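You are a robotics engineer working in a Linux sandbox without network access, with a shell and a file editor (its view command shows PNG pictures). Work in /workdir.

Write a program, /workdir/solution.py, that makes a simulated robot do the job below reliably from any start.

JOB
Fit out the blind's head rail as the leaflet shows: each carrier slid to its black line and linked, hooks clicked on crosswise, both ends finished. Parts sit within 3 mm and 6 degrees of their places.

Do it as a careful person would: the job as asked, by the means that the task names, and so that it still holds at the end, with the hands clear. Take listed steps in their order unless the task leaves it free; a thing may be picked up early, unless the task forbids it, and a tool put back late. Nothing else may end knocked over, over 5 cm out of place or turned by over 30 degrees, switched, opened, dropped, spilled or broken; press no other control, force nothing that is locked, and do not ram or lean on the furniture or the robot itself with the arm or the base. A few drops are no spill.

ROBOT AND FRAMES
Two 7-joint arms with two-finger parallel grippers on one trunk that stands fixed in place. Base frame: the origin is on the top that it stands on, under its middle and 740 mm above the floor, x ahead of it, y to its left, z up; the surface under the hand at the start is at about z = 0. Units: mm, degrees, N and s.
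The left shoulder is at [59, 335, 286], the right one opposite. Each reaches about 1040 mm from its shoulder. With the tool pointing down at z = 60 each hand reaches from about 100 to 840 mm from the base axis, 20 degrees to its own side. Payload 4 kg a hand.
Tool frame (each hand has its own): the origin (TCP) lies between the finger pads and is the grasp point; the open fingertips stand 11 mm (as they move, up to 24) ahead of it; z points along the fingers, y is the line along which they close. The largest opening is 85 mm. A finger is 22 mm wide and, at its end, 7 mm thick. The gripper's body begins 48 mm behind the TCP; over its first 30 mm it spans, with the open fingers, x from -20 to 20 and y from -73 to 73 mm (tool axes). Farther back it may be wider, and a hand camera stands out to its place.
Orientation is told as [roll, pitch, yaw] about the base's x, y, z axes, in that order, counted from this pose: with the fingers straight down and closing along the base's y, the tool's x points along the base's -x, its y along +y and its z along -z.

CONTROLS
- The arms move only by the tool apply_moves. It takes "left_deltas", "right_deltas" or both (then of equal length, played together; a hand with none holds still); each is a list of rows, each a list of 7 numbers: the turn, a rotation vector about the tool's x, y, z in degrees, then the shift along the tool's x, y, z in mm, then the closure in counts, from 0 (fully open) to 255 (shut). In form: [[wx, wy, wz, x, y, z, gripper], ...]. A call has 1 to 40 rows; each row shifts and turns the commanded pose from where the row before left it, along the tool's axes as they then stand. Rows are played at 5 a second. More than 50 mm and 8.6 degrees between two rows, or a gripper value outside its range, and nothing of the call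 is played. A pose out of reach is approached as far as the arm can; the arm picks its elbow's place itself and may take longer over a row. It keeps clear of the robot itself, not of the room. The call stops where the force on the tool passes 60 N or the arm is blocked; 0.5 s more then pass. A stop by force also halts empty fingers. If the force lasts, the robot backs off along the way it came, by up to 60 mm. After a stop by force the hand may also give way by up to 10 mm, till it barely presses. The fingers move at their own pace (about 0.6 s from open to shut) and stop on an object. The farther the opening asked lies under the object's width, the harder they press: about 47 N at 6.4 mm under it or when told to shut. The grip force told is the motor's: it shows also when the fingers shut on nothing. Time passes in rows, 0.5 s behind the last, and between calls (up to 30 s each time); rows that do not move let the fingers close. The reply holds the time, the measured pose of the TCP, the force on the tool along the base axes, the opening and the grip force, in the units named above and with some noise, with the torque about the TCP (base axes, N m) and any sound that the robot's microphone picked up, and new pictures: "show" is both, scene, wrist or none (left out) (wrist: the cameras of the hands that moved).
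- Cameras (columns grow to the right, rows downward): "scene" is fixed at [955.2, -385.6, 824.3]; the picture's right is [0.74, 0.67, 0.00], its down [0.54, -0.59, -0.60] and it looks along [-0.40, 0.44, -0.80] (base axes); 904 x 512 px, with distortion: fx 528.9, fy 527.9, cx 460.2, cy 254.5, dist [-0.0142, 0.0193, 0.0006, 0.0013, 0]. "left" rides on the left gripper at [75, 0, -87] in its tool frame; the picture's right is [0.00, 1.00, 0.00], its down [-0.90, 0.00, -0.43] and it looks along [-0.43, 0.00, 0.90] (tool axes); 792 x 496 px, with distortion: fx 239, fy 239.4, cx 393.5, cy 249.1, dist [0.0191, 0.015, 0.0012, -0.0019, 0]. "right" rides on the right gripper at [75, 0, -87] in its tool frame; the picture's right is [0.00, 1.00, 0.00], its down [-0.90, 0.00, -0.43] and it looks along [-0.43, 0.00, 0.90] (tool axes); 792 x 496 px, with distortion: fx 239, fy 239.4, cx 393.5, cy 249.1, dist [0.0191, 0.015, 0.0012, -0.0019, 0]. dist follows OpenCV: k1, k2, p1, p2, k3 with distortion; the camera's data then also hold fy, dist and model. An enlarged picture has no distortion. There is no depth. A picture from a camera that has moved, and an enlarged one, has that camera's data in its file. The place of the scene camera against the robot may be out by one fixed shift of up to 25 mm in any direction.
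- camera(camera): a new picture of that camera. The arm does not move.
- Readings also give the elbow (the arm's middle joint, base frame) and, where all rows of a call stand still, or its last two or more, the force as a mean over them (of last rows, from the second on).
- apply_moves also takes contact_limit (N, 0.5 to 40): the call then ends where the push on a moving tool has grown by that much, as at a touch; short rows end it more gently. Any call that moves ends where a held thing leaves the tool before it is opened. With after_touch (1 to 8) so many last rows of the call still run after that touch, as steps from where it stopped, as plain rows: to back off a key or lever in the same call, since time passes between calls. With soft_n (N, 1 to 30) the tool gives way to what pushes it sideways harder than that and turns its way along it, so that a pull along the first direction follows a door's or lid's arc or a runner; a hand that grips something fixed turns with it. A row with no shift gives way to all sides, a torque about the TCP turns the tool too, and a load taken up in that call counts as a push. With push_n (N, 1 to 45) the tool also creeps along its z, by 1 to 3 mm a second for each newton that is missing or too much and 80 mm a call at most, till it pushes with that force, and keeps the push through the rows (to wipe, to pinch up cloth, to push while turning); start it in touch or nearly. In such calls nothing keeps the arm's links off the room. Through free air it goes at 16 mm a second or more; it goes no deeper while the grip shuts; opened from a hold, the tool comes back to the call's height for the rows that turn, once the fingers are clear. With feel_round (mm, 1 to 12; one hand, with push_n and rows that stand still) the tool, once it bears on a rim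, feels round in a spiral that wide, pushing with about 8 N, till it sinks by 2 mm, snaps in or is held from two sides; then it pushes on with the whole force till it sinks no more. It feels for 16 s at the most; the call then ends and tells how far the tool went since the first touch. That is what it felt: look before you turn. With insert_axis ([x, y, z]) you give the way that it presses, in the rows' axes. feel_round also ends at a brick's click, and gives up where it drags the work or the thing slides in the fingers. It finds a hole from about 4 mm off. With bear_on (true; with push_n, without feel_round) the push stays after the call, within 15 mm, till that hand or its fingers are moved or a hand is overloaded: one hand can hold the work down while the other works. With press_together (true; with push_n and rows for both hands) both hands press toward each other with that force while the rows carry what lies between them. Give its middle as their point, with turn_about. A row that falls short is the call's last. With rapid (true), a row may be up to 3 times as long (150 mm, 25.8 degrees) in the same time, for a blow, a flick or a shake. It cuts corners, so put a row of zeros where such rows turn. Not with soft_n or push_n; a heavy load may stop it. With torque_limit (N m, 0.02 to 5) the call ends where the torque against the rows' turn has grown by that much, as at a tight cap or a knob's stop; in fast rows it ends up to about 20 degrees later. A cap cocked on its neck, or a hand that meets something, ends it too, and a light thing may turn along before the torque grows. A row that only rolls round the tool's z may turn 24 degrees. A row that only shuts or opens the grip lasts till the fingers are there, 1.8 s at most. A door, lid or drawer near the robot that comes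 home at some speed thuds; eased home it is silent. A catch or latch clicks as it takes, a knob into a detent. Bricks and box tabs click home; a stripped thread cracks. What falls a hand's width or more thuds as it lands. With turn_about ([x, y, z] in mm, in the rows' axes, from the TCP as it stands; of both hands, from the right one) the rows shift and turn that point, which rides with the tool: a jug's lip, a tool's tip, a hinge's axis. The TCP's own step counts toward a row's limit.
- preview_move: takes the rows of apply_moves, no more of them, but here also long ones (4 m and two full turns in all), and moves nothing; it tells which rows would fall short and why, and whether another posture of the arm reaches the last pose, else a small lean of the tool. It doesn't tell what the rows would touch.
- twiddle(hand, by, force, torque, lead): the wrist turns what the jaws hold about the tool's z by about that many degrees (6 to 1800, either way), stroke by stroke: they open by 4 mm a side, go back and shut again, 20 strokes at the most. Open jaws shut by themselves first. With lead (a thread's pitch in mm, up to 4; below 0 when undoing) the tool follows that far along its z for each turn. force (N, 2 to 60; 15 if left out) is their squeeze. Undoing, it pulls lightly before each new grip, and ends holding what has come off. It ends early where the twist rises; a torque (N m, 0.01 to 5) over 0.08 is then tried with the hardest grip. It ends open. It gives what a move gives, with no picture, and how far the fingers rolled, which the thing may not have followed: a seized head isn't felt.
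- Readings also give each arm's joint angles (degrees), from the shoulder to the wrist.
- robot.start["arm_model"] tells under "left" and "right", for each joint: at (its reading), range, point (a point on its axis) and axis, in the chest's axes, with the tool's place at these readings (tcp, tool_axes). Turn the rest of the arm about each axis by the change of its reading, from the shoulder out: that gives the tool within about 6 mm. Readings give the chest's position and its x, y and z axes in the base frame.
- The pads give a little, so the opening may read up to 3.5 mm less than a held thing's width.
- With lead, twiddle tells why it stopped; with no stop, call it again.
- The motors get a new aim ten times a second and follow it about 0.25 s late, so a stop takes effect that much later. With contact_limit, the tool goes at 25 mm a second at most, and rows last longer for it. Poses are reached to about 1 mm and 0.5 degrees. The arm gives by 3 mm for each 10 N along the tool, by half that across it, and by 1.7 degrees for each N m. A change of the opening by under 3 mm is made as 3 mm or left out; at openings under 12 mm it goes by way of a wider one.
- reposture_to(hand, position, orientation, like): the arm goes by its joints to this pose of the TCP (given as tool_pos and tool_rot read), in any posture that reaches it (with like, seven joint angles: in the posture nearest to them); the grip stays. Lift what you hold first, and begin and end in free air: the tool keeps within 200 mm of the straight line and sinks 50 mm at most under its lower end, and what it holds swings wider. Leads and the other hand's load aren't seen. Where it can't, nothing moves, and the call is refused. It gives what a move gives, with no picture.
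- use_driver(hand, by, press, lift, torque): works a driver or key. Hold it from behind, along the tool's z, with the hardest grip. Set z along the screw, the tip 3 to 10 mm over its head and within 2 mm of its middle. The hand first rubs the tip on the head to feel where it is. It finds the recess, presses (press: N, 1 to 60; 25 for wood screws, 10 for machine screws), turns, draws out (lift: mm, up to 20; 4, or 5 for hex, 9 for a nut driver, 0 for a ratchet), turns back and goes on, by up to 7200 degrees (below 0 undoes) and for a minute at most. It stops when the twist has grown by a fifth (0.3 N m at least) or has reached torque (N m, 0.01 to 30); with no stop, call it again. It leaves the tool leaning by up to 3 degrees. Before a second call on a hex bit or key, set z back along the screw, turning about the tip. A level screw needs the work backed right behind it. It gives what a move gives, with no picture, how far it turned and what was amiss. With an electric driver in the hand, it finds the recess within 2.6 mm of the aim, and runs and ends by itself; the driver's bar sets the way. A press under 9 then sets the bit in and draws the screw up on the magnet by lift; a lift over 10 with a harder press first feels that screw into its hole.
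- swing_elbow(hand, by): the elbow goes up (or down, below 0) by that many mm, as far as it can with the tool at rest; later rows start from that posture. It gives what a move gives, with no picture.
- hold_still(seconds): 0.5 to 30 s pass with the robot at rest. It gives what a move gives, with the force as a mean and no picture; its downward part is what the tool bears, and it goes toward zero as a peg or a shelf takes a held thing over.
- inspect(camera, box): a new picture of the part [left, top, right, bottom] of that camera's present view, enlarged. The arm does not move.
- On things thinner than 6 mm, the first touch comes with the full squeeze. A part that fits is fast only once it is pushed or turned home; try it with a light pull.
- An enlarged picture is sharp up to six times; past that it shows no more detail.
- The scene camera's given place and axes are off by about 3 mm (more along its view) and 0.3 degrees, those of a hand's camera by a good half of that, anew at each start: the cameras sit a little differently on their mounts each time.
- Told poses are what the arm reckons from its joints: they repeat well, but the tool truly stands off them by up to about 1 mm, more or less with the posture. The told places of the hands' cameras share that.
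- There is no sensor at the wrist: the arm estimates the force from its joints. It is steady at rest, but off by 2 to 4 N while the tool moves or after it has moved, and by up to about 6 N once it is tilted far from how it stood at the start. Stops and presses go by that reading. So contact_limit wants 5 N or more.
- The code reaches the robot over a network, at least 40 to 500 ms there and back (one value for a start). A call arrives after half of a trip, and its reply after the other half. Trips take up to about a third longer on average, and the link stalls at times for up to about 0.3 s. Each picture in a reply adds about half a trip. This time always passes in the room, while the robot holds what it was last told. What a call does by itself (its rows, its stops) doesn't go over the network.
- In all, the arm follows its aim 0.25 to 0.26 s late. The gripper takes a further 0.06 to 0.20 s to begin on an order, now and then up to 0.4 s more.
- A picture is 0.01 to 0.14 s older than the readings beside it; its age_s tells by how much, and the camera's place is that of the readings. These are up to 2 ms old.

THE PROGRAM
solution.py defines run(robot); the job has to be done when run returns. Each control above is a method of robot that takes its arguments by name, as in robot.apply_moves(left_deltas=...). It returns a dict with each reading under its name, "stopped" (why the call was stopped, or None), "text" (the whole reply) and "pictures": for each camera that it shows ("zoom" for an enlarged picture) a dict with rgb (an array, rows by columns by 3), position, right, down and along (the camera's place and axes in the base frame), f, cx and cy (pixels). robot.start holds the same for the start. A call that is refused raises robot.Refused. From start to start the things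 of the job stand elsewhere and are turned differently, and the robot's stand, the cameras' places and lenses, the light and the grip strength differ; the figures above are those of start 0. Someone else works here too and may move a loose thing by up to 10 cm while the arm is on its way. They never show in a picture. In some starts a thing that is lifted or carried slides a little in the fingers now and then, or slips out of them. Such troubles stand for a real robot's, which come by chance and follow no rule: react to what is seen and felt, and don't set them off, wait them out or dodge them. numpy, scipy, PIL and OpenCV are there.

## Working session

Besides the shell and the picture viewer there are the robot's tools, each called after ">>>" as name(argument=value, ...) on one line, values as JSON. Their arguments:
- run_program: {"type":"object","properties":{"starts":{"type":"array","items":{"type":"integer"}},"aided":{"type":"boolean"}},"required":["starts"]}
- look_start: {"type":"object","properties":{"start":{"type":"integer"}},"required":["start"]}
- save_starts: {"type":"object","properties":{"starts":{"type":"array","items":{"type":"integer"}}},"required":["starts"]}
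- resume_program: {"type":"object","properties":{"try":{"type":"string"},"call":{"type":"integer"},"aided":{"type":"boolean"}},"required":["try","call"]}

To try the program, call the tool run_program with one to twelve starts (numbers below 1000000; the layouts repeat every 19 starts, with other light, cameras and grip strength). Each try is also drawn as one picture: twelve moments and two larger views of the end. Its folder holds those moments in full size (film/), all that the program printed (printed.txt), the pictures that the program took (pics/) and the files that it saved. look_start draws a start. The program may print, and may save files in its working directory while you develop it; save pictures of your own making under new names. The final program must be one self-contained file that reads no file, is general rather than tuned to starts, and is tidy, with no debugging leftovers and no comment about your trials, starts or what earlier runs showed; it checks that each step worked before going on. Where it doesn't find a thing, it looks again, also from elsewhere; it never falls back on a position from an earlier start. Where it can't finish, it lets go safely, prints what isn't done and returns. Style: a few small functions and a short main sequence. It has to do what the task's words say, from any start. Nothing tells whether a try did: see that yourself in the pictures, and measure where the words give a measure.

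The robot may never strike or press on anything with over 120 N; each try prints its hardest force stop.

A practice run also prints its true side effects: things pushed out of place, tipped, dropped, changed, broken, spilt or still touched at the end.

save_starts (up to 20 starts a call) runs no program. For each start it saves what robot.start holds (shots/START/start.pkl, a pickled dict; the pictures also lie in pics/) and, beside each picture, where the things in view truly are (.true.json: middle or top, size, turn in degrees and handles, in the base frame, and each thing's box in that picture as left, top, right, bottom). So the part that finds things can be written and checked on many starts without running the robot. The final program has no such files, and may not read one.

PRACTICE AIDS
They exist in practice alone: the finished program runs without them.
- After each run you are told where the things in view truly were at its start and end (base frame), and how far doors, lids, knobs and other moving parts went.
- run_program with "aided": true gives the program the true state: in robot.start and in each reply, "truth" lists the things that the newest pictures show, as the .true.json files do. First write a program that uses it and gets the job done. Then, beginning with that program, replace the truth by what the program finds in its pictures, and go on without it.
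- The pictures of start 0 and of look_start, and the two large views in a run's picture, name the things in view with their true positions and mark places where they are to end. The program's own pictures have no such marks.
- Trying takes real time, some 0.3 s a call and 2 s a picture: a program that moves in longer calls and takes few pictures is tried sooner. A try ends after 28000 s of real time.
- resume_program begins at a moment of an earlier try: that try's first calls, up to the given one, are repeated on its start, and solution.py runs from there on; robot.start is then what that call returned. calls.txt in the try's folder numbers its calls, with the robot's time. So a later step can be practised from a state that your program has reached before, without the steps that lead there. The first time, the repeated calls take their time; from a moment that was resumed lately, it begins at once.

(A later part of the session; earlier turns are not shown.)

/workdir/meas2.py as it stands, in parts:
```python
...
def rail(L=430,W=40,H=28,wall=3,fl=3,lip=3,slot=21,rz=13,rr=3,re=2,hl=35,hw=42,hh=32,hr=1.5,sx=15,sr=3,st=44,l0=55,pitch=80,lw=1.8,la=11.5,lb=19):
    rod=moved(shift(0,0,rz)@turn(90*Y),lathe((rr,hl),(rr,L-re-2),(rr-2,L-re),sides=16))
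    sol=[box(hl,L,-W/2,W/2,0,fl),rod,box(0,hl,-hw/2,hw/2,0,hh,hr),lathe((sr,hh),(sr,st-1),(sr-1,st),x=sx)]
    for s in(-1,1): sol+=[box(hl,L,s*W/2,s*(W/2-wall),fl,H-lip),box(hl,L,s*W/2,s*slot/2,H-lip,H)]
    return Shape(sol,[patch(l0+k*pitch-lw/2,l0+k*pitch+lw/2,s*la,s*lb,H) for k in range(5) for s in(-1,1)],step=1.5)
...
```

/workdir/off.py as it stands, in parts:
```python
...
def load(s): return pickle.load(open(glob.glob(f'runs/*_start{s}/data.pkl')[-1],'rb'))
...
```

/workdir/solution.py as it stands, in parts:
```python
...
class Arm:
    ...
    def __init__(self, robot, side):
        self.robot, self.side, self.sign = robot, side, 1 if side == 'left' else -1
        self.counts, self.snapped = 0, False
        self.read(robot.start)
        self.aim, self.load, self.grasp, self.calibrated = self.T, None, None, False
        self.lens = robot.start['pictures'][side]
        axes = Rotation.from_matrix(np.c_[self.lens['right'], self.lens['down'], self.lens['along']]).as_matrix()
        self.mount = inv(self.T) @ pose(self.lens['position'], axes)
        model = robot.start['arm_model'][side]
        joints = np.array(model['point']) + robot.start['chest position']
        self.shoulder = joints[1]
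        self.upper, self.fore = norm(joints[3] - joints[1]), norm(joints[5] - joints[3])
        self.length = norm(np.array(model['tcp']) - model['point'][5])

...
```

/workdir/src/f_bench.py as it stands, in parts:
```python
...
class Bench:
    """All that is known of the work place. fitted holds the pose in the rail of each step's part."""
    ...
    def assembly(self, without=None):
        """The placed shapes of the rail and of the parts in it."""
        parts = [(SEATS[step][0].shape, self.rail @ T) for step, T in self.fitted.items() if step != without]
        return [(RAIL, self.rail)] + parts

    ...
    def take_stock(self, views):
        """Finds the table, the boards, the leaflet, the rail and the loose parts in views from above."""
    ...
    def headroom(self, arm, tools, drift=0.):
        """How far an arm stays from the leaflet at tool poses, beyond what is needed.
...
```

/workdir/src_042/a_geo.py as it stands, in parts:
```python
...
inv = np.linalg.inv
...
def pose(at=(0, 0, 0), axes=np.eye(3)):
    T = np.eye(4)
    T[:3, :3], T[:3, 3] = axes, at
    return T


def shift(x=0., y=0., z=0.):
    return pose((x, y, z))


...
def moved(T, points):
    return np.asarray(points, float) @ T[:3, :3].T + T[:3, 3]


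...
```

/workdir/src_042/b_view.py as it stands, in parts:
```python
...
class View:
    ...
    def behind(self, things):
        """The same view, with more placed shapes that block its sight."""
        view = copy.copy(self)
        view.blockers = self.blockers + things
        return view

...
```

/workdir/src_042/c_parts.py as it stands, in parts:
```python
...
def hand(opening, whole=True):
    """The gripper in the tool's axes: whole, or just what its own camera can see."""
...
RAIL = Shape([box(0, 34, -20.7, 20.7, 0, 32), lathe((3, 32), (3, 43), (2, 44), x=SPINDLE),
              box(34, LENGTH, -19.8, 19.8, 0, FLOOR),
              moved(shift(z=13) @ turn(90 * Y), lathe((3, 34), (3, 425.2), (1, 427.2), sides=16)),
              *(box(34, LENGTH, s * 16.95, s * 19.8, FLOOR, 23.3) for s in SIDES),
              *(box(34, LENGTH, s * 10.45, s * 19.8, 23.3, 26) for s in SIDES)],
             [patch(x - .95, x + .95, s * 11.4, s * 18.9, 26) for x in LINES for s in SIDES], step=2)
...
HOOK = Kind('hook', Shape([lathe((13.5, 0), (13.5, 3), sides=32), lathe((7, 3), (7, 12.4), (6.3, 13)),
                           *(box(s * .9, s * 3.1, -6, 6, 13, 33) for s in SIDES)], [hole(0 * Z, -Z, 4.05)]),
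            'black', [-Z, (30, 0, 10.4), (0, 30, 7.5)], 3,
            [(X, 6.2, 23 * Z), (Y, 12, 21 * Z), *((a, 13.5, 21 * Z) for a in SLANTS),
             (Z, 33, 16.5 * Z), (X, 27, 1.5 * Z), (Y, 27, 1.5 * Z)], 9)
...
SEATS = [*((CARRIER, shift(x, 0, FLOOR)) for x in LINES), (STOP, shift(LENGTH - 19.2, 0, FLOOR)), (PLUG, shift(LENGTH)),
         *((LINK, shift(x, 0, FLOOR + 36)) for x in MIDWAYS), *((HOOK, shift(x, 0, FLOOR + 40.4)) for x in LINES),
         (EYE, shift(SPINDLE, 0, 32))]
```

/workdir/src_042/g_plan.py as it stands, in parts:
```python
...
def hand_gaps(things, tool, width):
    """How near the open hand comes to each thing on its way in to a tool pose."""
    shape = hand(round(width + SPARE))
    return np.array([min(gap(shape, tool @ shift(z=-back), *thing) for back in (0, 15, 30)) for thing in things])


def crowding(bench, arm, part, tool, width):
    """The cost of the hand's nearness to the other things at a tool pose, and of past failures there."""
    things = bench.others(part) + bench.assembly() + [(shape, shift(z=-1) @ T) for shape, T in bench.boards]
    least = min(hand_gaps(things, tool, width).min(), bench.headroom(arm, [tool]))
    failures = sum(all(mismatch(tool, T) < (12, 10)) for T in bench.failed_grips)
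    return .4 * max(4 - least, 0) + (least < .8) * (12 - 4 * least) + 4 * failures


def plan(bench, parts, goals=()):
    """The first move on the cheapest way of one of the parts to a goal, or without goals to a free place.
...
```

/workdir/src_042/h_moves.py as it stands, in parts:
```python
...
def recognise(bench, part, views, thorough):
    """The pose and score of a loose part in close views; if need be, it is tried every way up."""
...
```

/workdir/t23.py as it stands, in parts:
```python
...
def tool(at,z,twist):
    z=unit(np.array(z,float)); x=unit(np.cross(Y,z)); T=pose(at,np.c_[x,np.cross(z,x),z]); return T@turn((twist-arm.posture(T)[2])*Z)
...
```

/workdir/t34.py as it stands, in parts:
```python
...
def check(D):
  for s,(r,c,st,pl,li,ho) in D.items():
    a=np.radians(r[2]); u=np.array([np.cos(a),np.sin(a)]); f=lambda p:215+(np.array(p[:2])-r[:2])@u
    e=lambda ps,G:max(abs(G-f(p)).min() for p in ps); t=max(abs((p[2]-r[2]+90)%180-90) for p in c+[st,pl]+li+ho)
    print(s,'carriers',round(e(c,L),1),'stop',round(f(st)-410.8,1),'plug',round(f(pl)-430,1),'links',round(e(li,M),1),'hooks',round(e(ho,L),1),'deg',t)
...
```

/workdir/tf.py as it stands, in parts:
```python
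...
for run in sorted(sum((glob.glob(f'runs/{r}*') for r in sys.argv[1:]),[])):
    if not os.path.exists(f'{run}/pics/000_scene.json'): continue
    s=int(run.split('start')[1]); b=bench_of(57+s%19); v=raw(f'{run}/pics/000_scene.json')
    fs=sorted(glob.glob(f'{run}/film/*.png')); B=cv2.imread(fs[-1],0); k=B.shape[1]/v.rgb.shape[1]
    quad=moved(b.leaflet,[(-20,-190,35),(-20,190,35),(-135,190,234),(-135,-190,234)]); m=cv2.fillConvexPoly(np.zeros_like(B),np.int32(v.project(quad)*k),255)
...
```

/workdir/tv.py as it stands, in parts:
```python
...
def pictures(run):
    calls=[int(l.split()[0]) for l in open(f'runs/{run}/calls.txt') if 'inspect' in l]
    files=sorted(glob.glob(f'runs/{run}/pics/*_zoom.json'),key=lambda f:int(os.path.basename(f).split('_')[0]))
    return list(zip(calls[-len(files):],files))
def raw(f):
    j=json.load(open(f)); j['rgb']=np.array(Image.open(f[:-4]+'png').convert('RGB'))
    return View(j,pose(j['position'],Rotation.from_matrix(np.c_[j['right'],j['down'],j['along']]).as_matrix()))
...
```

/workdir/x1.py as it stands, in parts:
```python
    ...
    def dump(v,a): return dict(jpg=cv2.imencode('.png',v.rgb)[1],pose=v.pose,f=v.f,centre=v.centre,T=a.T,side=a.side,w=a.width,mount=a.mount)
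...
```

View /workdir/runs/042_start222/film.png

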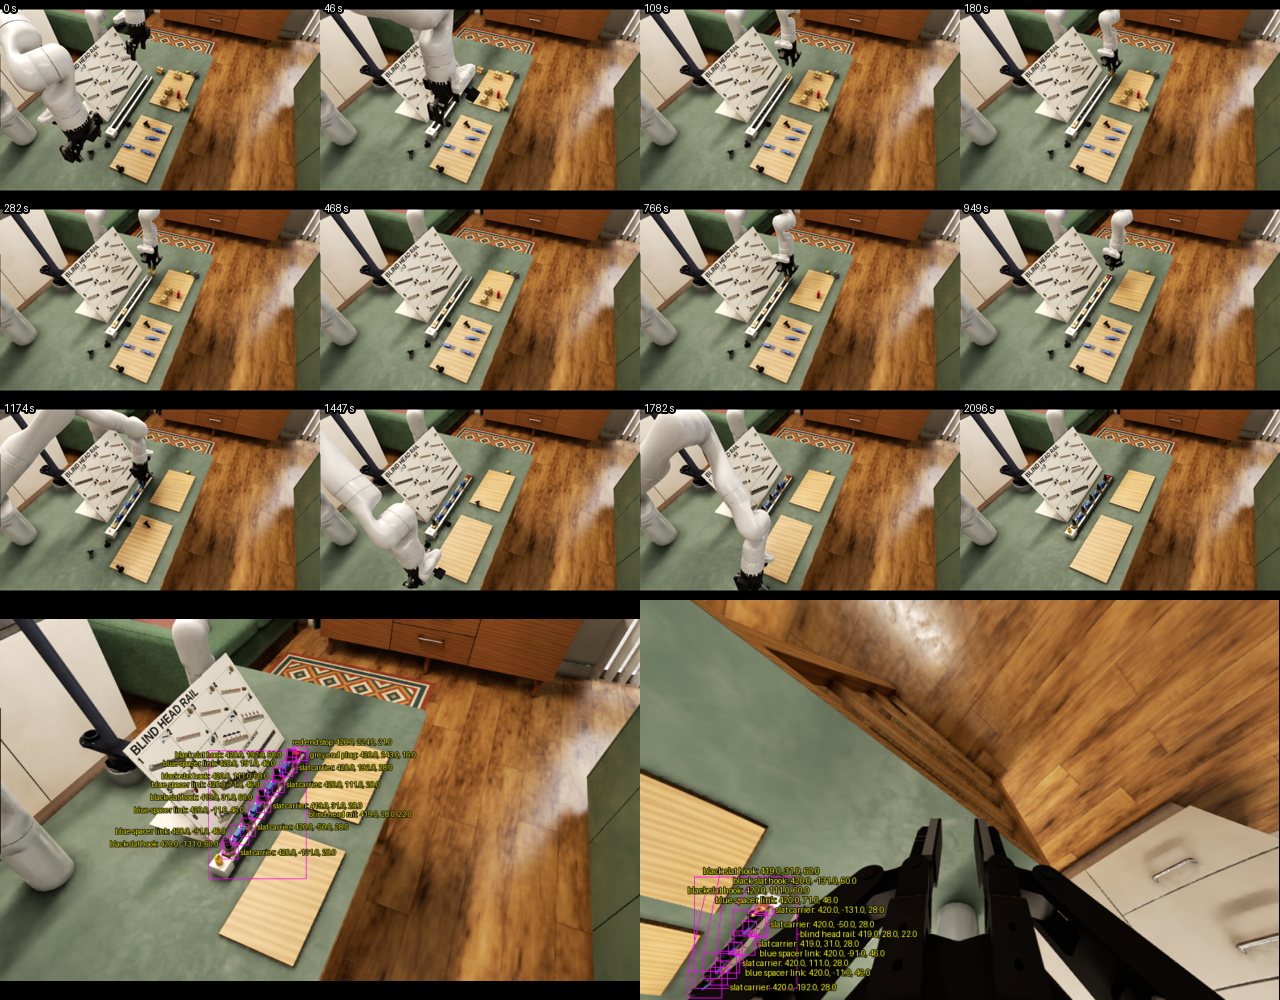

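>>> run_program(starts=[224,225,226,227,228])

```text
start 224: the program ran to its end; ended at 2161 s after 1055 calls; force stops 0; side effects: none; picture: runs/043_start224/film.png
truly, at the start (base frame, mm): blind head rail middle [364.0, -68.0, 22.0], turned 88.0 degrees; slat carrier middle [450.0, 27.0, 33.0], turned 92.0 degrees; slat carrier middle [394.0, 210.0, 25.0], turned -18.0 degrees; slat carrier middle [565.0, 249.0, 33.0], turned 148.0 degrees; slat carrier middle [489.0, 259.0, 33.0], turned 158.0 degrees; slat carrier middle [603.0, 31.0, 33.0], turned -7.0 degrees; red end stop middle [579.0, -43.0, 7.0], turned 31.0 degrees; grey end plug middle [627.0, 160.0, 21.0], turned -51.0 degrees; blue spacer link middle [487.0, -253.0, 15.0], turned 83.0 degrees; blue spacer link middle [356.0, -325.0, 7.0], turned -20.0 degrees; blue spacer link middle [565.0, -230.0, 15.0], turned 180.0 degrees; blue spacer link middle [612.0, -185.0, 15.0], turned 24.0 degrees; black slat hook middle [403.0, -270.0, 8.0], turned -166.0 degrees; black slat hook middle [455.0, -392.0, 15.0], turned 75.0 degrees; black slat hook middle [347.0, -403.0, 8.0], turned -169.0 degrees; black slat hook middle [447.0, -55.0, 8.0], turned 120.0 degrees
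truly, at the end (base frame, mm): blind head rail middle [363.0, -71.0, 22.0], turned 88.0 degrees; slat carrier middle [363.0, -69.0, 28.0], turned -92.0 degrees; slat carrier middle [358.0, -229.0, 28.0], turned -92.0 degrees; slat carrier middle [365.0, 13.0, 28.0], turned 88.0 degrees; slat carrier middle [368.0, 94.0, 28.0], turned 88.0 degrees; slat carrier middle [361.0, -150.0, 28.0], turned -91.0 degrees; red end stop middle [369.0, 125.0, 21.0], turned -92.0 degrees; grey end plug middle [368.0, 145.0, 16.0], turned 88.0 degrees; blue spacer link middle [365.0, -28.0, 46.0], turned 88.0 degrees; blue spacer link middle [366.0, 52.0, 46.0], turned 88.0 degrees; blue spacer link middle [362.0, -108.0, 46.0], turned -92.0 degrees; blue spacer link middle [359.0, -191.0, 46.0], turned 88.0 degrees; black slat hook middle [365.0, 13.0, 60.0], turned 88.0 degrees; black slat hook middle [358.0, -229.0, 60.0], turned -92.0 degrees; black slat hook middle [368.0, 94.0, 60.0], turned -92.0 degrees; black slat hook middle [361.0, -150.0, 60.0], turned 89.0 degrees
Part 7 (end plug): the part is not upright.
The head rail is fitted out.

start 225: the program ran to its end; ended at 1795 s after 978 calls; force stops 0; side effects: none; picture: runs/043_start225/film.png
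truly, at the start (base frame, mm): blind head rail middle [419.0, -62.0, 22.0], turned 90.0 degrees; slat carrier middle [584.0, -40.0, 29.0], turned 125.0 degrees; slat carrier middle [496.0, 45.0, 33.0], turned -68.0 degrees; slat carrier middle [576.0, 165.0, 33.0], turned -128.0 degrees; slat carrier middle [473.0, 239.0, 28.0], turned 179.0 degrees; slat carrier middle [679.0, 24.0, 30.0], turned 149.0 degrees; red end stop middle [661.0, 119.0, 26.0], turned 108.0 degrees; grey end plug middle [656.0, 180.0, 24.0], turned 163.0 degrees; blue spacer link middle [615.0, -350.0, 15.0], turned 180.0 degrees; blue spacer link middle [615.0, -290.0, 15.0], turned 180.0 degrees; blue spacer link middle [615.0, -230.0, 15.0], turned 180.0 degrees; blue spacer link middle [645.0, -106.0, 13.0], turned 148.0 degrees; black slat hook middle [408.0, -306.0, 9.0], turned 22.0 degrees; black slat hook middle [471.0, -402.0, 8.0], turned -65.0 degrees; black slat hook middle [503.0, -317.0, 16.0], turned -72.0 degrees; black slat hook middle [541.0, -229.0, 16.0], turned -2.0 degrees
truly, at the end (base frame, mm): blind head rail middle [419.0, -64.0, 22.0], turned 90.0 degrees; slat carrier middle [420.0, 19.0, 28.0], turned 90.0 degrees; slat carrier middle [418.0, -224.0, 28.0], turned 90.0 degrees; slat carrier middle [419.0, -142.0, 28.0], turned 89.0 degrees; slat carrier middle [420.0, -61.0, 28.0], turned 90.0 degrees; slat carrier middle [420.0, 99.0, 28.0], turned 90.0 degrees; red end stop middle [421.0, 132.0, 21.0], turned 89.0 degrees; grey end plug middle [421.0, 151.0, 16.0], turned 90.0 degrees; blue spacer link middle [420.0, -21.0, 46.0], turned -91.0 degrees; blue spacer link middle [420.0, -102.0, 46.0], turned -91.0 degrees; blue spacer link middle [421.0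, 59.0, 46.0], turned -90.0 degrees; blue spacer link middle [419.0, -183.0, 46.0], turned -91.0 degrees; black slat hook middle [420.0, 19.0, 60.0], turned 90.0 degrees; black slat hook middle [418.0, -224.0, 60.0], turned 90.0 degrees; black slat hook middle [420.0, -61.0, 60.0], turned -90.0 degrees; black slat hook middle [419.0, -142.0, 60.0], turned -90.0 degrees
Part 8 (link): the link did not come between the fingers.
The head rail is fitted out.

start 226: the program ran to its end; ended at 2366 s after 1061 calls; force stops 0; side effects: none; picture: runs/043_start226/film.png
truly, at the start (base frame, mm): blind head rail middle [367.0, -133.0, 22.0], turned 90.0 degrees; slat carrier middle [488.0, -30.0, 33.0], turned 90.0 degrees; slat carrier middle [434.0, 28.0, 30.0], turned 12.0 degrees; slat carrier middle [550.0, 116.0, 33.0], turned 146.0 degrees; slat carrier middle [509.0, 26.0, 33.0], turned 158.0 degrees; slat carrier middle [634.0, -74.0, 28.0], turned 4.0 degrees; red end stop middle [536.0, -49.0, 26.0], turned 34.0 degrees; grey end plug middle [637.0, 140.0, 12.0], turned 45.0 degrees; blue spacer link middle [557.0, -386.0, 15.0], turned -46.0 degrees; blue spacer link middle [562.0, -322.0, 15.0], turned 5.0 degrees; blue spacer link middle [565.0, -280.0, 15.0], turned 180.0 degrees; blue spacer link middle [583.0, -217.0, 15.0], turned 79.0 degrees; black slat hook middle [357.0, -444.0, 8.0], turned -68.0 degrees; black slat hook middle [426.0, -309.0, 8.0], turned 90.0 degrees; black slat hook middle [449.0, -440.0, 15.0], turned -176.0 degrees; black slat hook middle [487.0, -225.0, 16.0], turned -7.0 degrees
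truly, at the end (base frame, mm): blind head rail middle [366.0, -138.0, 22.0], turned 90.0 degrees; slat carrier middle [367.0, -297.0, 28.0], turned -90.0 degrees; slat carrier middle [365.0, -56.0, 28.0], turned -90.0 degrees; slat carrier middle [366.0, -217.0, 28.0], turned 90.0 degrees; slat carrier middle [366.0, -135.0, 28.0], turned 90.0 degrees; slat carrier middle [364.0, 26.0, 28.0], turned -90.0 degrees; red end stop middle [364.0, 58.0, 21.0], turned -90.0 degrees; grey end plug middle [364.0, 77.0, 16.0], turned 90.0 degrees; blue spacer link middle [365.0, -13.0, 46.0], turned 91.0 degrees; blue spacer link middle [365.0, -95.0, 46.0], turned 91.0 degrees; blue spacer link middle [366.0, -177.0, 46.0], turned -89.0 degrees; blue spacer link middle [367.0, -257.0, 46.0], turned -90.0 degrees; black slat hook middle [367.0, -297.0, 60.0], turned -90.0 degrees; black slat hook middle [364.0, 26.0, 60.0], turned -90.0 degrees; black slat hook middle [366.0, -135.0, 60.0], turned 90.0 degrees; black slat hook middle [366.0, -217.0, 60.0], turned 90.0 degrees
Part 14 (hook): the hook did not come between the fingers.
The head rail is fitted out.

start 227: the program ran to its end; ended at 2145 s after 1159 calls; force stops 1, the hardest at 60 N; side effects: none; picture: runs/043_start227/film.png
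truly, at the start (base frame, mm): blind head rail middle [362.0, -25.0, 22.0], turned 92.0 degrees; slat carrier middle [616.0, 19.0, 25.0], turned 62.0 degrees; slat carrier middle [478.0, 168.0, 33.0], turned -104.0 degrees; slat carrier middle [402.0, 310.0, 25.0], turned 99.0 degrees; slat carrier middle [499.0, 268.0, 33.0], turned 82.0 degrees; slat carrier middle [613.0, 107.0, 28.0], turned 3.0 degrees; red end stop middle [579.0, 272.0, 26.0], turned -78.0 degrees; grey end plug middle [571.0, 232.0, 24.0], turned -73.0 degrees; blue spacer link middle [550.0, -344.0, 15.0], turned 158.0 degrees; blue spacer link middle [484.0, -333.0, 15.0], turned -114.0 degrees; blue spacer link middle [543.0, -275.0, 15.0], turned 178.0 degrees; blue spacer link middle [536.0, -99.0, 15.0], turned -92.0 degrees; black slat hook middle [379.0, -324.0, 9.0], turned -81.0 degrees; black slat hook middle [404.0, -192.0, 8.0], turned 160.0 degrees; black slat hook middle [417.0, -323.0, 9.0], turned -166.0 degrees; black slat hook middle [410.0, -124.0, 9.0], turned -78.0 degrees
truly, at the end (base frame, mm): blind head rail middle [358.0, -44.0, 22.0], turned 91.0 degrees; slat carrier middle [358.0, -124.0, 28.0], turned -89.0 degrees; slat carrier middle [360.0, -200.0, 28.0], turned 91.0 degrees; slat carrier middle [358.0, -42.0, 28.0], turned -89.0 degrees; slat carrier middle [357.0, 38.0, 28.0], turned -89.0 degrees; slat carrier middle [356.0, 119.0, 28.0], turned -89.0 degrees; red end stop middle [356.0, 152.0, 21.0], turned -89.0 degrees; grey end plug middle [354.0, 183.0, 16.0], turned 92.0 degrees; blue spacer link middle [359.0, -162.0, 46.0], turned -88.0 degrees; blue spacer link middle [356.0, 79.0, 46.0], turned -90.0 degrees; blue spacer link middle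 [358.0, -83.0, 46.0], turned -90.0 degrees; blue spacer link middle [357.0, -1.0, 46.0], turned -90.0 degrees; black slat hook middle [358.0, -124.0, 60.0], turned -90.0 degrees; black slat hook middle [358.0, -42.0, 60.0], turned 91.0 degrees; black slat hook middle [357.0, 38.0, 60.0], turned 91.0 degrees; black slat hook middle [398.0, -149.0, 10.0], turned 23.0 degrees
Part 15 (hook): the hook did not come between the fingers.
Part 16 (hook): the right hand met something.
Part 16 (hook): the right hand met something.
Part 16 (hook): the right hand met something.
Part 16 (hook): the left hand met something.
Part 16 (hook): the left hand met something.
Part 16 (hook): the left hand met something.
Part 16 (hook): the left hand met something.
Part 16 (hook): the left hand met something.
Part 16 (hook): the right hand met something.
Not done or not sure: hook (part 16), wand eye (part 17)

start 228: the program ran to its end; ended at 1855 s after 1021 calls; force stops 0; side effects: none; picture: runs/043_start228/film.png
truly, at the start (base frame, mm): blind head rail middle [423.0, 82.0, 22.0], turned -89.0 degrees; slat carrier middle [507.0, 131.0, 33.0], turned -160.0 degrees; slat carrier middle [594.0, 252.0, 33.0], turned -179.0 degrees; slat carrier middle [570.0, 180.0, 33.0], turned 73.0 degrees; slat carrier middle [454.0, 343.0, 25.0], turned -139.0 degrees; slat carrier middle [622.0, 120.0, 33.0], turned 90.0 degrees; red end stop middle [691.0, 203.0, 7.0], turned 84.0 degrees; grey end plug middle [678.0, 108.0, 21.0], turned 99.0 degrees; blue spacer link middle [538.0, -244.0, 15.0], turned 100.0 degrees; blue spacer link middle [595.0, -218.0, 15.0], turned 148.0 degrees; blue spacer link middle [615.0, -130.0, 15.0], turned 180.0 degrees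; blue spacer link middle [648.0, -6.0, 13.0], turned -81.0 degrees; black slat hook middle [578.0, -331.0, 17.0], turned -95.0 degrees; black slat hook middle [475.0, -240.0, 8.0], turned 72.0 degrees; black slat hook middle [573.0, -75.0, 16.0], turned 106.0 degrees; black slat hook middle [557.0, 5.0, 9.0], turned -173.0 degrees
truly, at the end (base frame, mm): blind head rail middle [423.0, 94.0, 22.0], turned -89.0 degrees; slat carrier middle [420.0, 254.0, 28.0], turned -89.0 degrees; slat carrier middle [422.0, 174.0, 28.0], turned -89.0 degrees; slat carrier middle [425.0, 11.0, 28.0], turned 91.0 degrees; slat carrier middle [426.0, -70.0, 28.0], turned -89.0 degrees; slat carrier middle [423.0, 91.0, 28.0], turned -89.0 degrees; red end stop middle [427.0, -102.0, 21.0], turned -89.0 degrees; grey end plug middle [427.0, -121.0, 16.0], turned -89.0 degrees; blue spacer link middle [426.0, -30.0, 46.0], turned 90.0 degrees; blue spacer link middle [425.0, 52.0, 46.0], turned -89.0 degrees; blue spacer link middle [421.0, 214.0, 46.0], turned -89.0 degrees; blue spacer link middle [423.0, 133.0, 46.0], turned -90.0 degrees; black slat hook middle [420.0, 254.0, 60.0], turned -89.0 degrees; black slat hook middle [425.0, 11.0, 60.0], turned -89.0 degrees; black slat hook middle [423.0, 91.0, 60.0], turned 91.0 degrees; black slat hook middle [426.0, -70.0, 60.0], turned 91.0 degrees
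Part 14 (hook): the hook did not come between the fingers.
Part 14 (hook): the left hand met something.
The head rail is fitted out.
```

```bash
cd /workdir && cmp solution.py runs/043_start227/solution.py && cat > t35.py <<'E'
from t34 import *
check({
224:((363,-71,88),[(363,-69,-92),(358,-229,-92),(365,13,88),(368,94,88),(361,-150,-91)],(369,125,-92),(368,145,88),[(365,-28,88),(366,52,88),(362,-108,-92),(359,-191,88)],[(365,13,88),(358,-229,-92),(368,94,-92),(361,-150,89)]),
225:((419,-64,90),[(420,19,90),(418,-224,90),(419,-142,89),(420,-61,90),(420,99,90)],(421,132,89),(421,151,90),[(420,-21,-91),(420,-102,-91),(421,59,-90),(419,-183,-91)],[(420,19,90),(418,-224,90),(420,-61,-90),(419,-142,-90)]),
226:((366,-138,90),[(367,-297,-90),(365,-56,-90),(366,-217,90),(366,-135,90),(364,26,-90)],(364,58,-90),(364,77,90),[(365,-13,91),(365,-95,91),(366,-177,-89),(367,-257,-90)],[(367,-297,-90),(364,26,-90),(366,-135,90),(366,-217,90)]),
227:((358,-44,91),[(358,-124,-89),(360,-200,91),(358,-42,-89),(357,38,-89),(356,119,-89)],(356,152,-89),(354,183,92),[(359,-162,-88),(356,79,-90),(358,-83,-90),(357,-1,-90)],[(358,-124,-90),(358,-42,91),(357,38,91)]),
228:((423,94,-89),[(420,254,-89),(422,174,-89),(425,11,91),(426,-70,-89),(423,91,-89)],(427,-102,-89),(427,-121,-89),[(426,-30,90),(425,52,-89),(421,214,-89),(423,133,-90)],[(420,254,-89),(425,11,-89),(423,91,91),(426,-70,91)]),
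})
E
python3 t35.py
cat > t36.py <<'E'
import glob,numpy as np,cv2,json
from PIL import Image
R={219:(416,29,87),220:(420,-51,-90),221:(367,-13,88),222:(419,28,90),223:(424,11,90),224:(363,-71,88),225:(419,-64,90),226:(366,-138,90),227:(358,-44,91),228:(423,94,-89)}
rows=[]
for s,(x,y,a) in R.items():
    d=glob.glob(f'runs/04[23]_start{s}')[0]; im=np.array(Image.open(sorted(glob.glob(d+'/film/*.png'))[-1]).convert('RGB')); j=json.load(open(d+'/pics/000_scene.json'))
    u=np.array([np.cos(np.radians(a)),np.sin(np.radians(a)),0]); A=np.c_[j['right'],j['down'],j['along']]
    px=lambda p:(lambda q:q[:2]/q[2]*j['f']+[j['cx'],j['cy']])((p-np.array(j['position']))@A)*im.shape[1]/904
    p0,p1=px(np.array([x,y,40])-260*u),px(np.array([x,y,40])+270*u); n=np.array([-(p1-p0)[1],(p1-p0)[0]])
    M=cv2.getAffineTransform(np.float32([p0,p1,p0+n]),np.float32([[0,90],[780,90],[0,870]]))
    t=cv2.warpAffine(im,M,(780,180),flags=cv2.INTER_CUBIC); t=np.uint8(255*(t/255.)**.8); cv2.putText(t,str(s),(5,22),0,.8,(255,255,0),2); rows.append(t)
Image.fromarray(np.hstack([np.vstack(rows[:5]),np.vstack(rows[5:])])).save('/tmp/ends.png')
E
python3 t36.py
```

```text
224 carriers 1.9 stop 0.3 plug 1.0 links 1.5 hooks 1.9 deg 1
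225 carriers 1.0 stop 0.2 plug 0.0 links 0.5 hooks 1.0 deg 1
226 carriers 1.0 stop 0.2 plug 0.0 links 1.5 hooks 1.0 deg 1
227 carriers 4.0 stop 0.2 plug 12.0 links 1.5 hooks 1.0 deg 1
228 carriers 1.0 stop 0.2 plug 0.0 links 0.5 hooks 1.0 deg 1
```

View /tmp/ends.png

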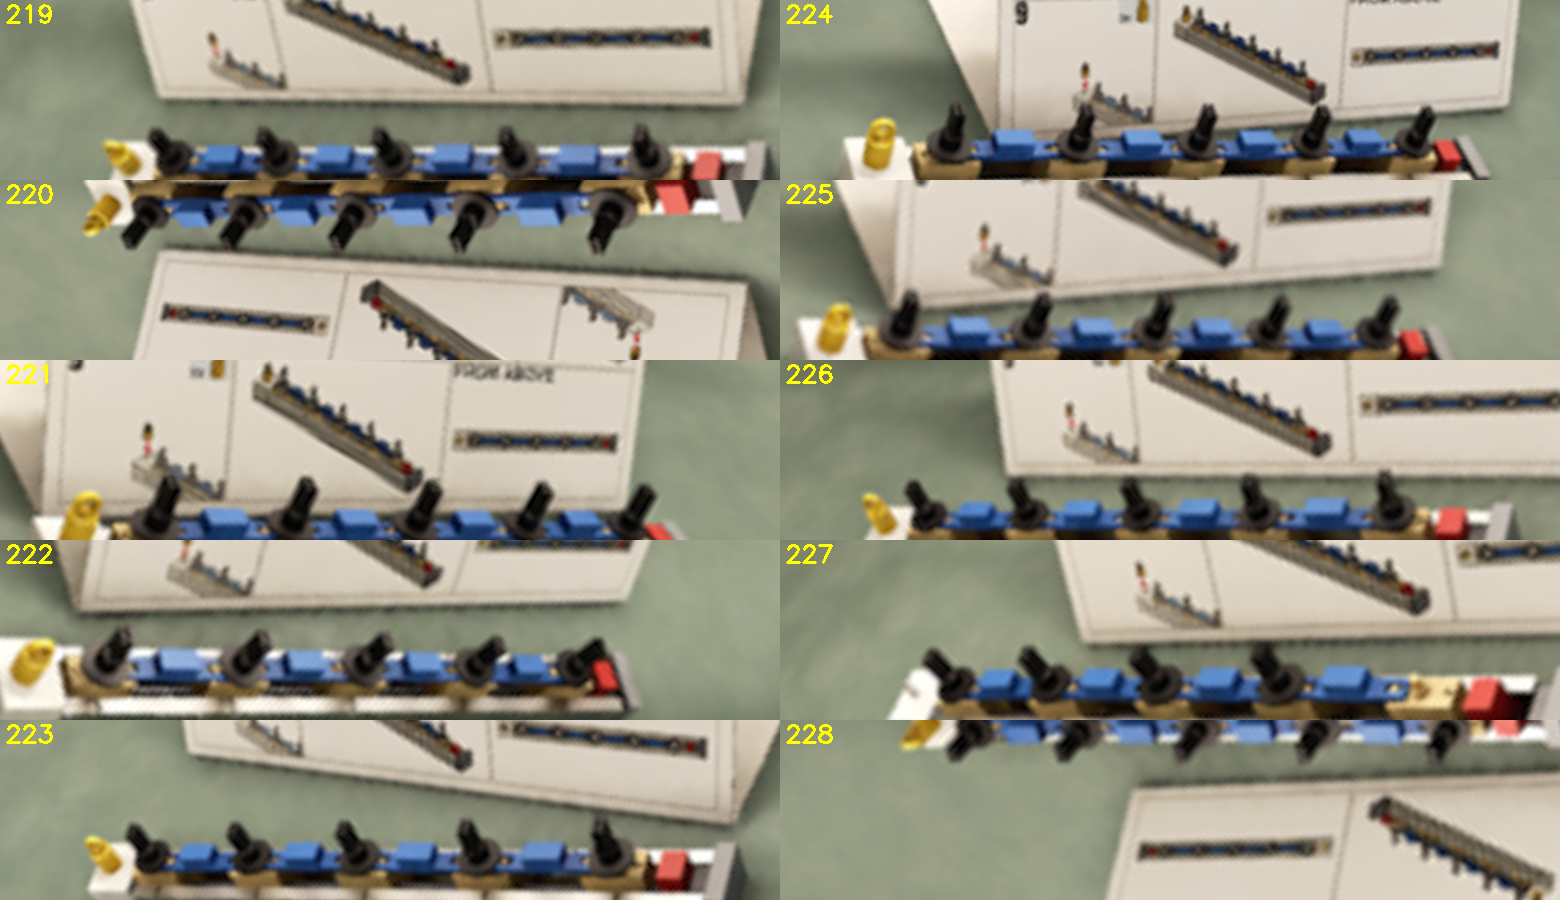

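```bash
cd /workdir && cat > t37.py <<'E'
from tv import *
run='043_start227'; P=pictures(run)
out=[]
for call,f in P:
    j=json.load(open(f))
    if call>690 and j['position'][2]<330: out.append((call,f,np.round(j['position']).astype(int).tolist()))
for o in out: print(o[0],os.path.basename(o[1])[:4],o[2],end=' | ')
E
python3 t37.py; echo; awk '$1>=860 && $1<=905' runs/043_start227/calls.txt | cut -c1-90 | paste - - - 
```

```text
704 762_ [575, -225, 217] | 707 765_ [575, -335, 217] | 717 775_ [435, -28, 202] | 729 788_ [479, -136, 204] | 732 791_ [385, -190, 204] | 769 829_ [518, -256, 176] | 772 832_ [423, -202, 175] | 778 838_ [362, -299, 207] | 782 842_ [472, -299, 207] | 801 862_ [639, -512, 208] | 804 865_ [545, -567, 209] | 814 875_ [432, 53, 202] | 828 889_ [410, -80, 203] | 831 892_ [464, -175, 203] | 868 930_ [468, -137, 203] | 871 933_ [372, -81, 202] | 908 971_ [468, -137, 205] | 911 974_ [373, -82, 204] | 950 1014 [445, -94, 204] | 953 1017 [444, -203, 204] | 990 1055 [410, -78, 204] | 993 1058 [465, -173, 203] | 1030 1096 [468, -160, 203] | 1033 1099 [373, -215, 203] | 1070 1137 [328, -159, 205] | 1073 1140 [423, -214, 204] | 1110 1178 [469, -160, 203] | 1113 1181 [373, -215, 203] | 1148 1217 [464, -174, 204] | 1151 1220 [409, -79, 203] | 
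860 1504.7 s apply_moves	861 1505.5 s apply_moves	862 1505.6 s inspect
863 1505.8 s inspect	864 1506.9 s apply_moves	865 1509.8 s reposture_to
866 1532.9 s apply_moves	867 1533.9 s apply_moves	868 1534.0 s inspect
869 1535.7 s apply_moves	870 1536.7 s apply_moves	871 1536.8 s inspect
872 1549.7 s apply_moves	873 1552.3 s apply_moves	874 1553.4 s apply_moves
875 1556.4 s apply_moves	876 1558.1 s apply_moves	877 1559.4 s apply_moves
878 1563.6 s apply_moves	879 1564.6 s apply_moves	880 1568.4 s apply_moves
881 1569.4 s apply_moves	882 1570.2 s apply_moves	883 1570.3 s inspect
884 1570.5 s inspect	885 1573.0 s apply_moves	886 1574.0 s apply_moves
887 1574.8 s apply_moves	888 1574.9 s inspect	889 1575.0 s inspect
890 1576.1 s apply_moves	891 1579.1 s reposture_to	892 1582.7 s apply_moves
893 1583.7 s apply_moves	894 1587.5 s apply_moves	895 1588.5 s apply_moves
896 1589.7 s apply_moves	897 1589.8 s inspect	898 1590.0 s inspect
899 1592.5 s apply_moves	900 1593.5 s apply_moves	901 1594.3 s apply_moves
902 1594.4 s inspect	903 1594.5 s inspect	904 1595.6 s apply_moves
905 1598.6 s reposture_to		
```

View /workdir/runs/043_start227/film.png

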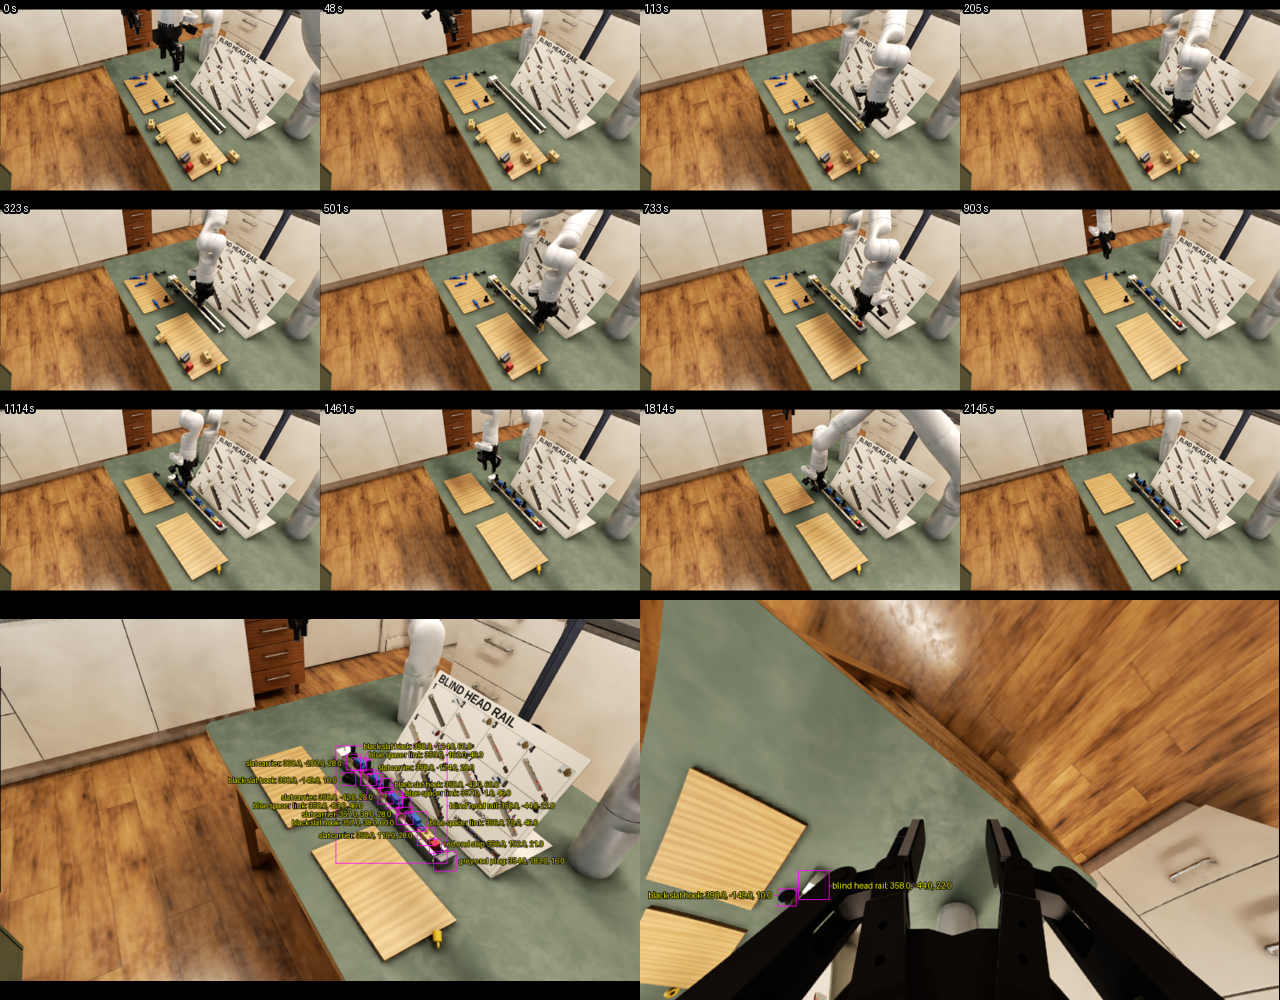

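```bash
cd /workdir && cat tx.py | head -24; cat > t38.py <<'E'
from tv import *
run='043_start227'; P=dict(pictures(run))
r=Rb(); r.start=pickle.load(open(f'shots/{227%19}/start.pkl','rb')); b=Bench(r)
b.fitted={i:T.copy() for i,(k,T) in enumerate(SEATS) if i<15}
calls=[c for c in P if 835<c<866]; print(calls)
def V(c,w=85):
    v=raw(P[c]); return v.behind([(hand(w,False),v.pose@inv(b.arms[0].mount))])
b.take_stock([V(c) for c in calls])
print('rail',moved(b.rail,[215,0,0]),'leaf',b.leaflet[:2,3],[(p.kind.name,p.middle) for p in b.loose],[(s.corners.max(0).round(),T[:2,3].round()) for s,T in b.boards])
p=[p for p in b.loose if p.kind is HOOK][0]
views=[V(c).behind([(RAIL,b.rail)]) for c in (868,871)]
p.T,s=recognise(b,p,views,True); print(s,p.middle,p.T[:3,2])
pickle.dump((b.rail,b.leaflet,b.table,[(x.solids,T) for x,T in b.boards],[(p.kind.name,p.T) for p in b.loose]),open('/tmp/b227.pkl','wb'))
Image.fromarray(np.hstack([np.uint8(255*(v.rgb/255.)**.7) for v in views])).save('/tmp/h.png')
for b.tries in range(5):
    b.setbacks=b.tries+1
    m=plan(b,[p],[b.rail@SEATS[15][1]@t for t in HOOK.twins]); tool=p.T@m.grip.T
    things=b.assembly()+[(s,shift(z=-1)@T) for s,T in b.boards]; g=hand_gaps(things,tool,m.grip.width)
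    print(m.arm.side,round(float(m.cost),1),m.grip.width,tool[:3,2],tool[:3,1],'final',m.final,'gaps',{i:round(x,1) for i,x in enumerate(g) if x<6},'head',round(b.headroom(m.arm,[tool])),'crowd',round(crowding(b,m.arm,p,tool,m.grip.width),1)); b.failed_grips.append(tool)
E
timeout 500 python3 t38.py
```

```text
from tv import *
def surveys(run):
    """(call, views) for each survey of a clean run, with calibrated cameras"""
    s=int(run.split('start')[1]); r=Rb(); r.start=pickle.load(open(f'shots/{s}/start.pkl','rb')); b=Bench(r); told=[a.mount for a in b.arms]; group=[]
    for call,f in pictures(run):
        j=json.load(open(f))
        if j['position'][2]<400: continue
        v=raw(f); k=int(j['position'][1]<0); arm=b.arms[k]; arm.T=v.pose@inv(told[k])
        if not arm.calibrated:
            arm.set_fingers=lambda o:0; arm.photo=lambda p:v; arm.calibrate(); continue
        v.pose=arm.T@arm.mount; group.append(v.behind([(hand(85,False),arm.T)]))
        if len(group)==8: yield call,b,group; group=[]
if __name__=='__main__':
  for run in sys.argv[1:]:
    T0=None
    for call,b,views in surveys(run):
        found=[colours(v) for v in views]; T,s=find_leaflet(views,[c['plain'] for c in found],[c['table'] for c in found])
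        if T0 is None: T0=T
        s0=fit(LEAFLET,T0,views,(8,5,3),LEVEL)[1]
        print(run,call,T[:2,3].round(),round(np.degrees(np.arctan2(T[1,0],T[0,0]))),round(s,2),'from first',round(s0,2),flush=True)
[843, 844, 848, 849, 857, 858, 862, 863]
Traceback (most recent call last):
  File "/workdir/t38.py", line 8, in <module>
    b.take_stock([V(c) for c in calls])
    ~~~~~~~~~~~~^^^^^^^^^^^^^^^^^^^^^^^
  File "<string>", line 791, in take_stock
  File "<string>", line 759, in assembly
ValueError: matmul: Input operand 0 does not have enough dimensions (has 0, gufunc core with signature (n?,k),(k,m?)->(n?,m?) requires 1)
```

View /tmp/h.png

```text
The path /tmp/h.png does not exist. Please provide a valid path.
```

```bash
cd /workdir && sed -i "s/^calls=\[c for c in P if 835<c<866\]; print(calls)/b.rail=shift(360,-30)@turn(91*Z)@shift(-215); calls=[c for c in P if 835<c<866]/" t38.py && timeout 500 python3 t38.py
```

```text
rail [361.86 -31.6   -0.  ] leaf [293.34  56.61] [('wand eye', array([484.1 , 327.06,  10.07])), ('hook', array([ 398.89, -147.53,   11.36]))] [(array([ 86., 145.,   8.]), array([513., 169.])), (array([143.,  86.,   8.]), array([ 534., -209.]))]
0.45221427953434196 [ 398.88 -147.38   10.78] [-0.29  0.94 -0.18]
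right 60.0 27 [ 0.12 -0.41 -0.9 ] [ 0.96  0.29 -0.  ] final False gaps {0: np.float64(-4.6), 1: np.float64(-3.8), 8: np.float64(-8.4), 9: np.float64(3.5), 12: np.float64(4.0), 13: np.float64(2.9), 14: np.float64(-4.6)} head 29 crowd 50.6
right 62.1 27 [ 0.12 -0.41 -0.9 ] [-0.96 -0.29  0.  ] final False gaps {0: np.float64(-4.6), 1: np.float64(-3.8), 8: np.float64(-8.4), 12: np.float64(4.0), 13: np.float64(3.0)} head 29 crowd 50.6
right 64.6 27 [ 0.05 -0.18 -0.98] [ 0.96  0.29 -0.  ] final False gaps {0: np.float64(-3.4), 1: np.float64(-7.3), 8: np.float64(-8.7), 12: np.float64(-5.6)} head 35 crowd 51.7
left 66.4 27 [-0.03  0.07 -1.  ] [-0.96 -0.29  0.  ] final False gaps {0: np.float64(-3.4), 1: np.float64(-5.6), 8: np.float64(-8.6), 12: np.float64(-3.5)} head 0 crowd 51.6
right 67.5 27 [-0.03  0.07 -1.  ] [ 0.96  0.29 -0.  ] final False gaps {0: np.float64(-3.4), 1: np.float64(-5.6), 8: np.float64(-8.6), 12: np.float64(-3.5)} head 40 crowd 51.6
```

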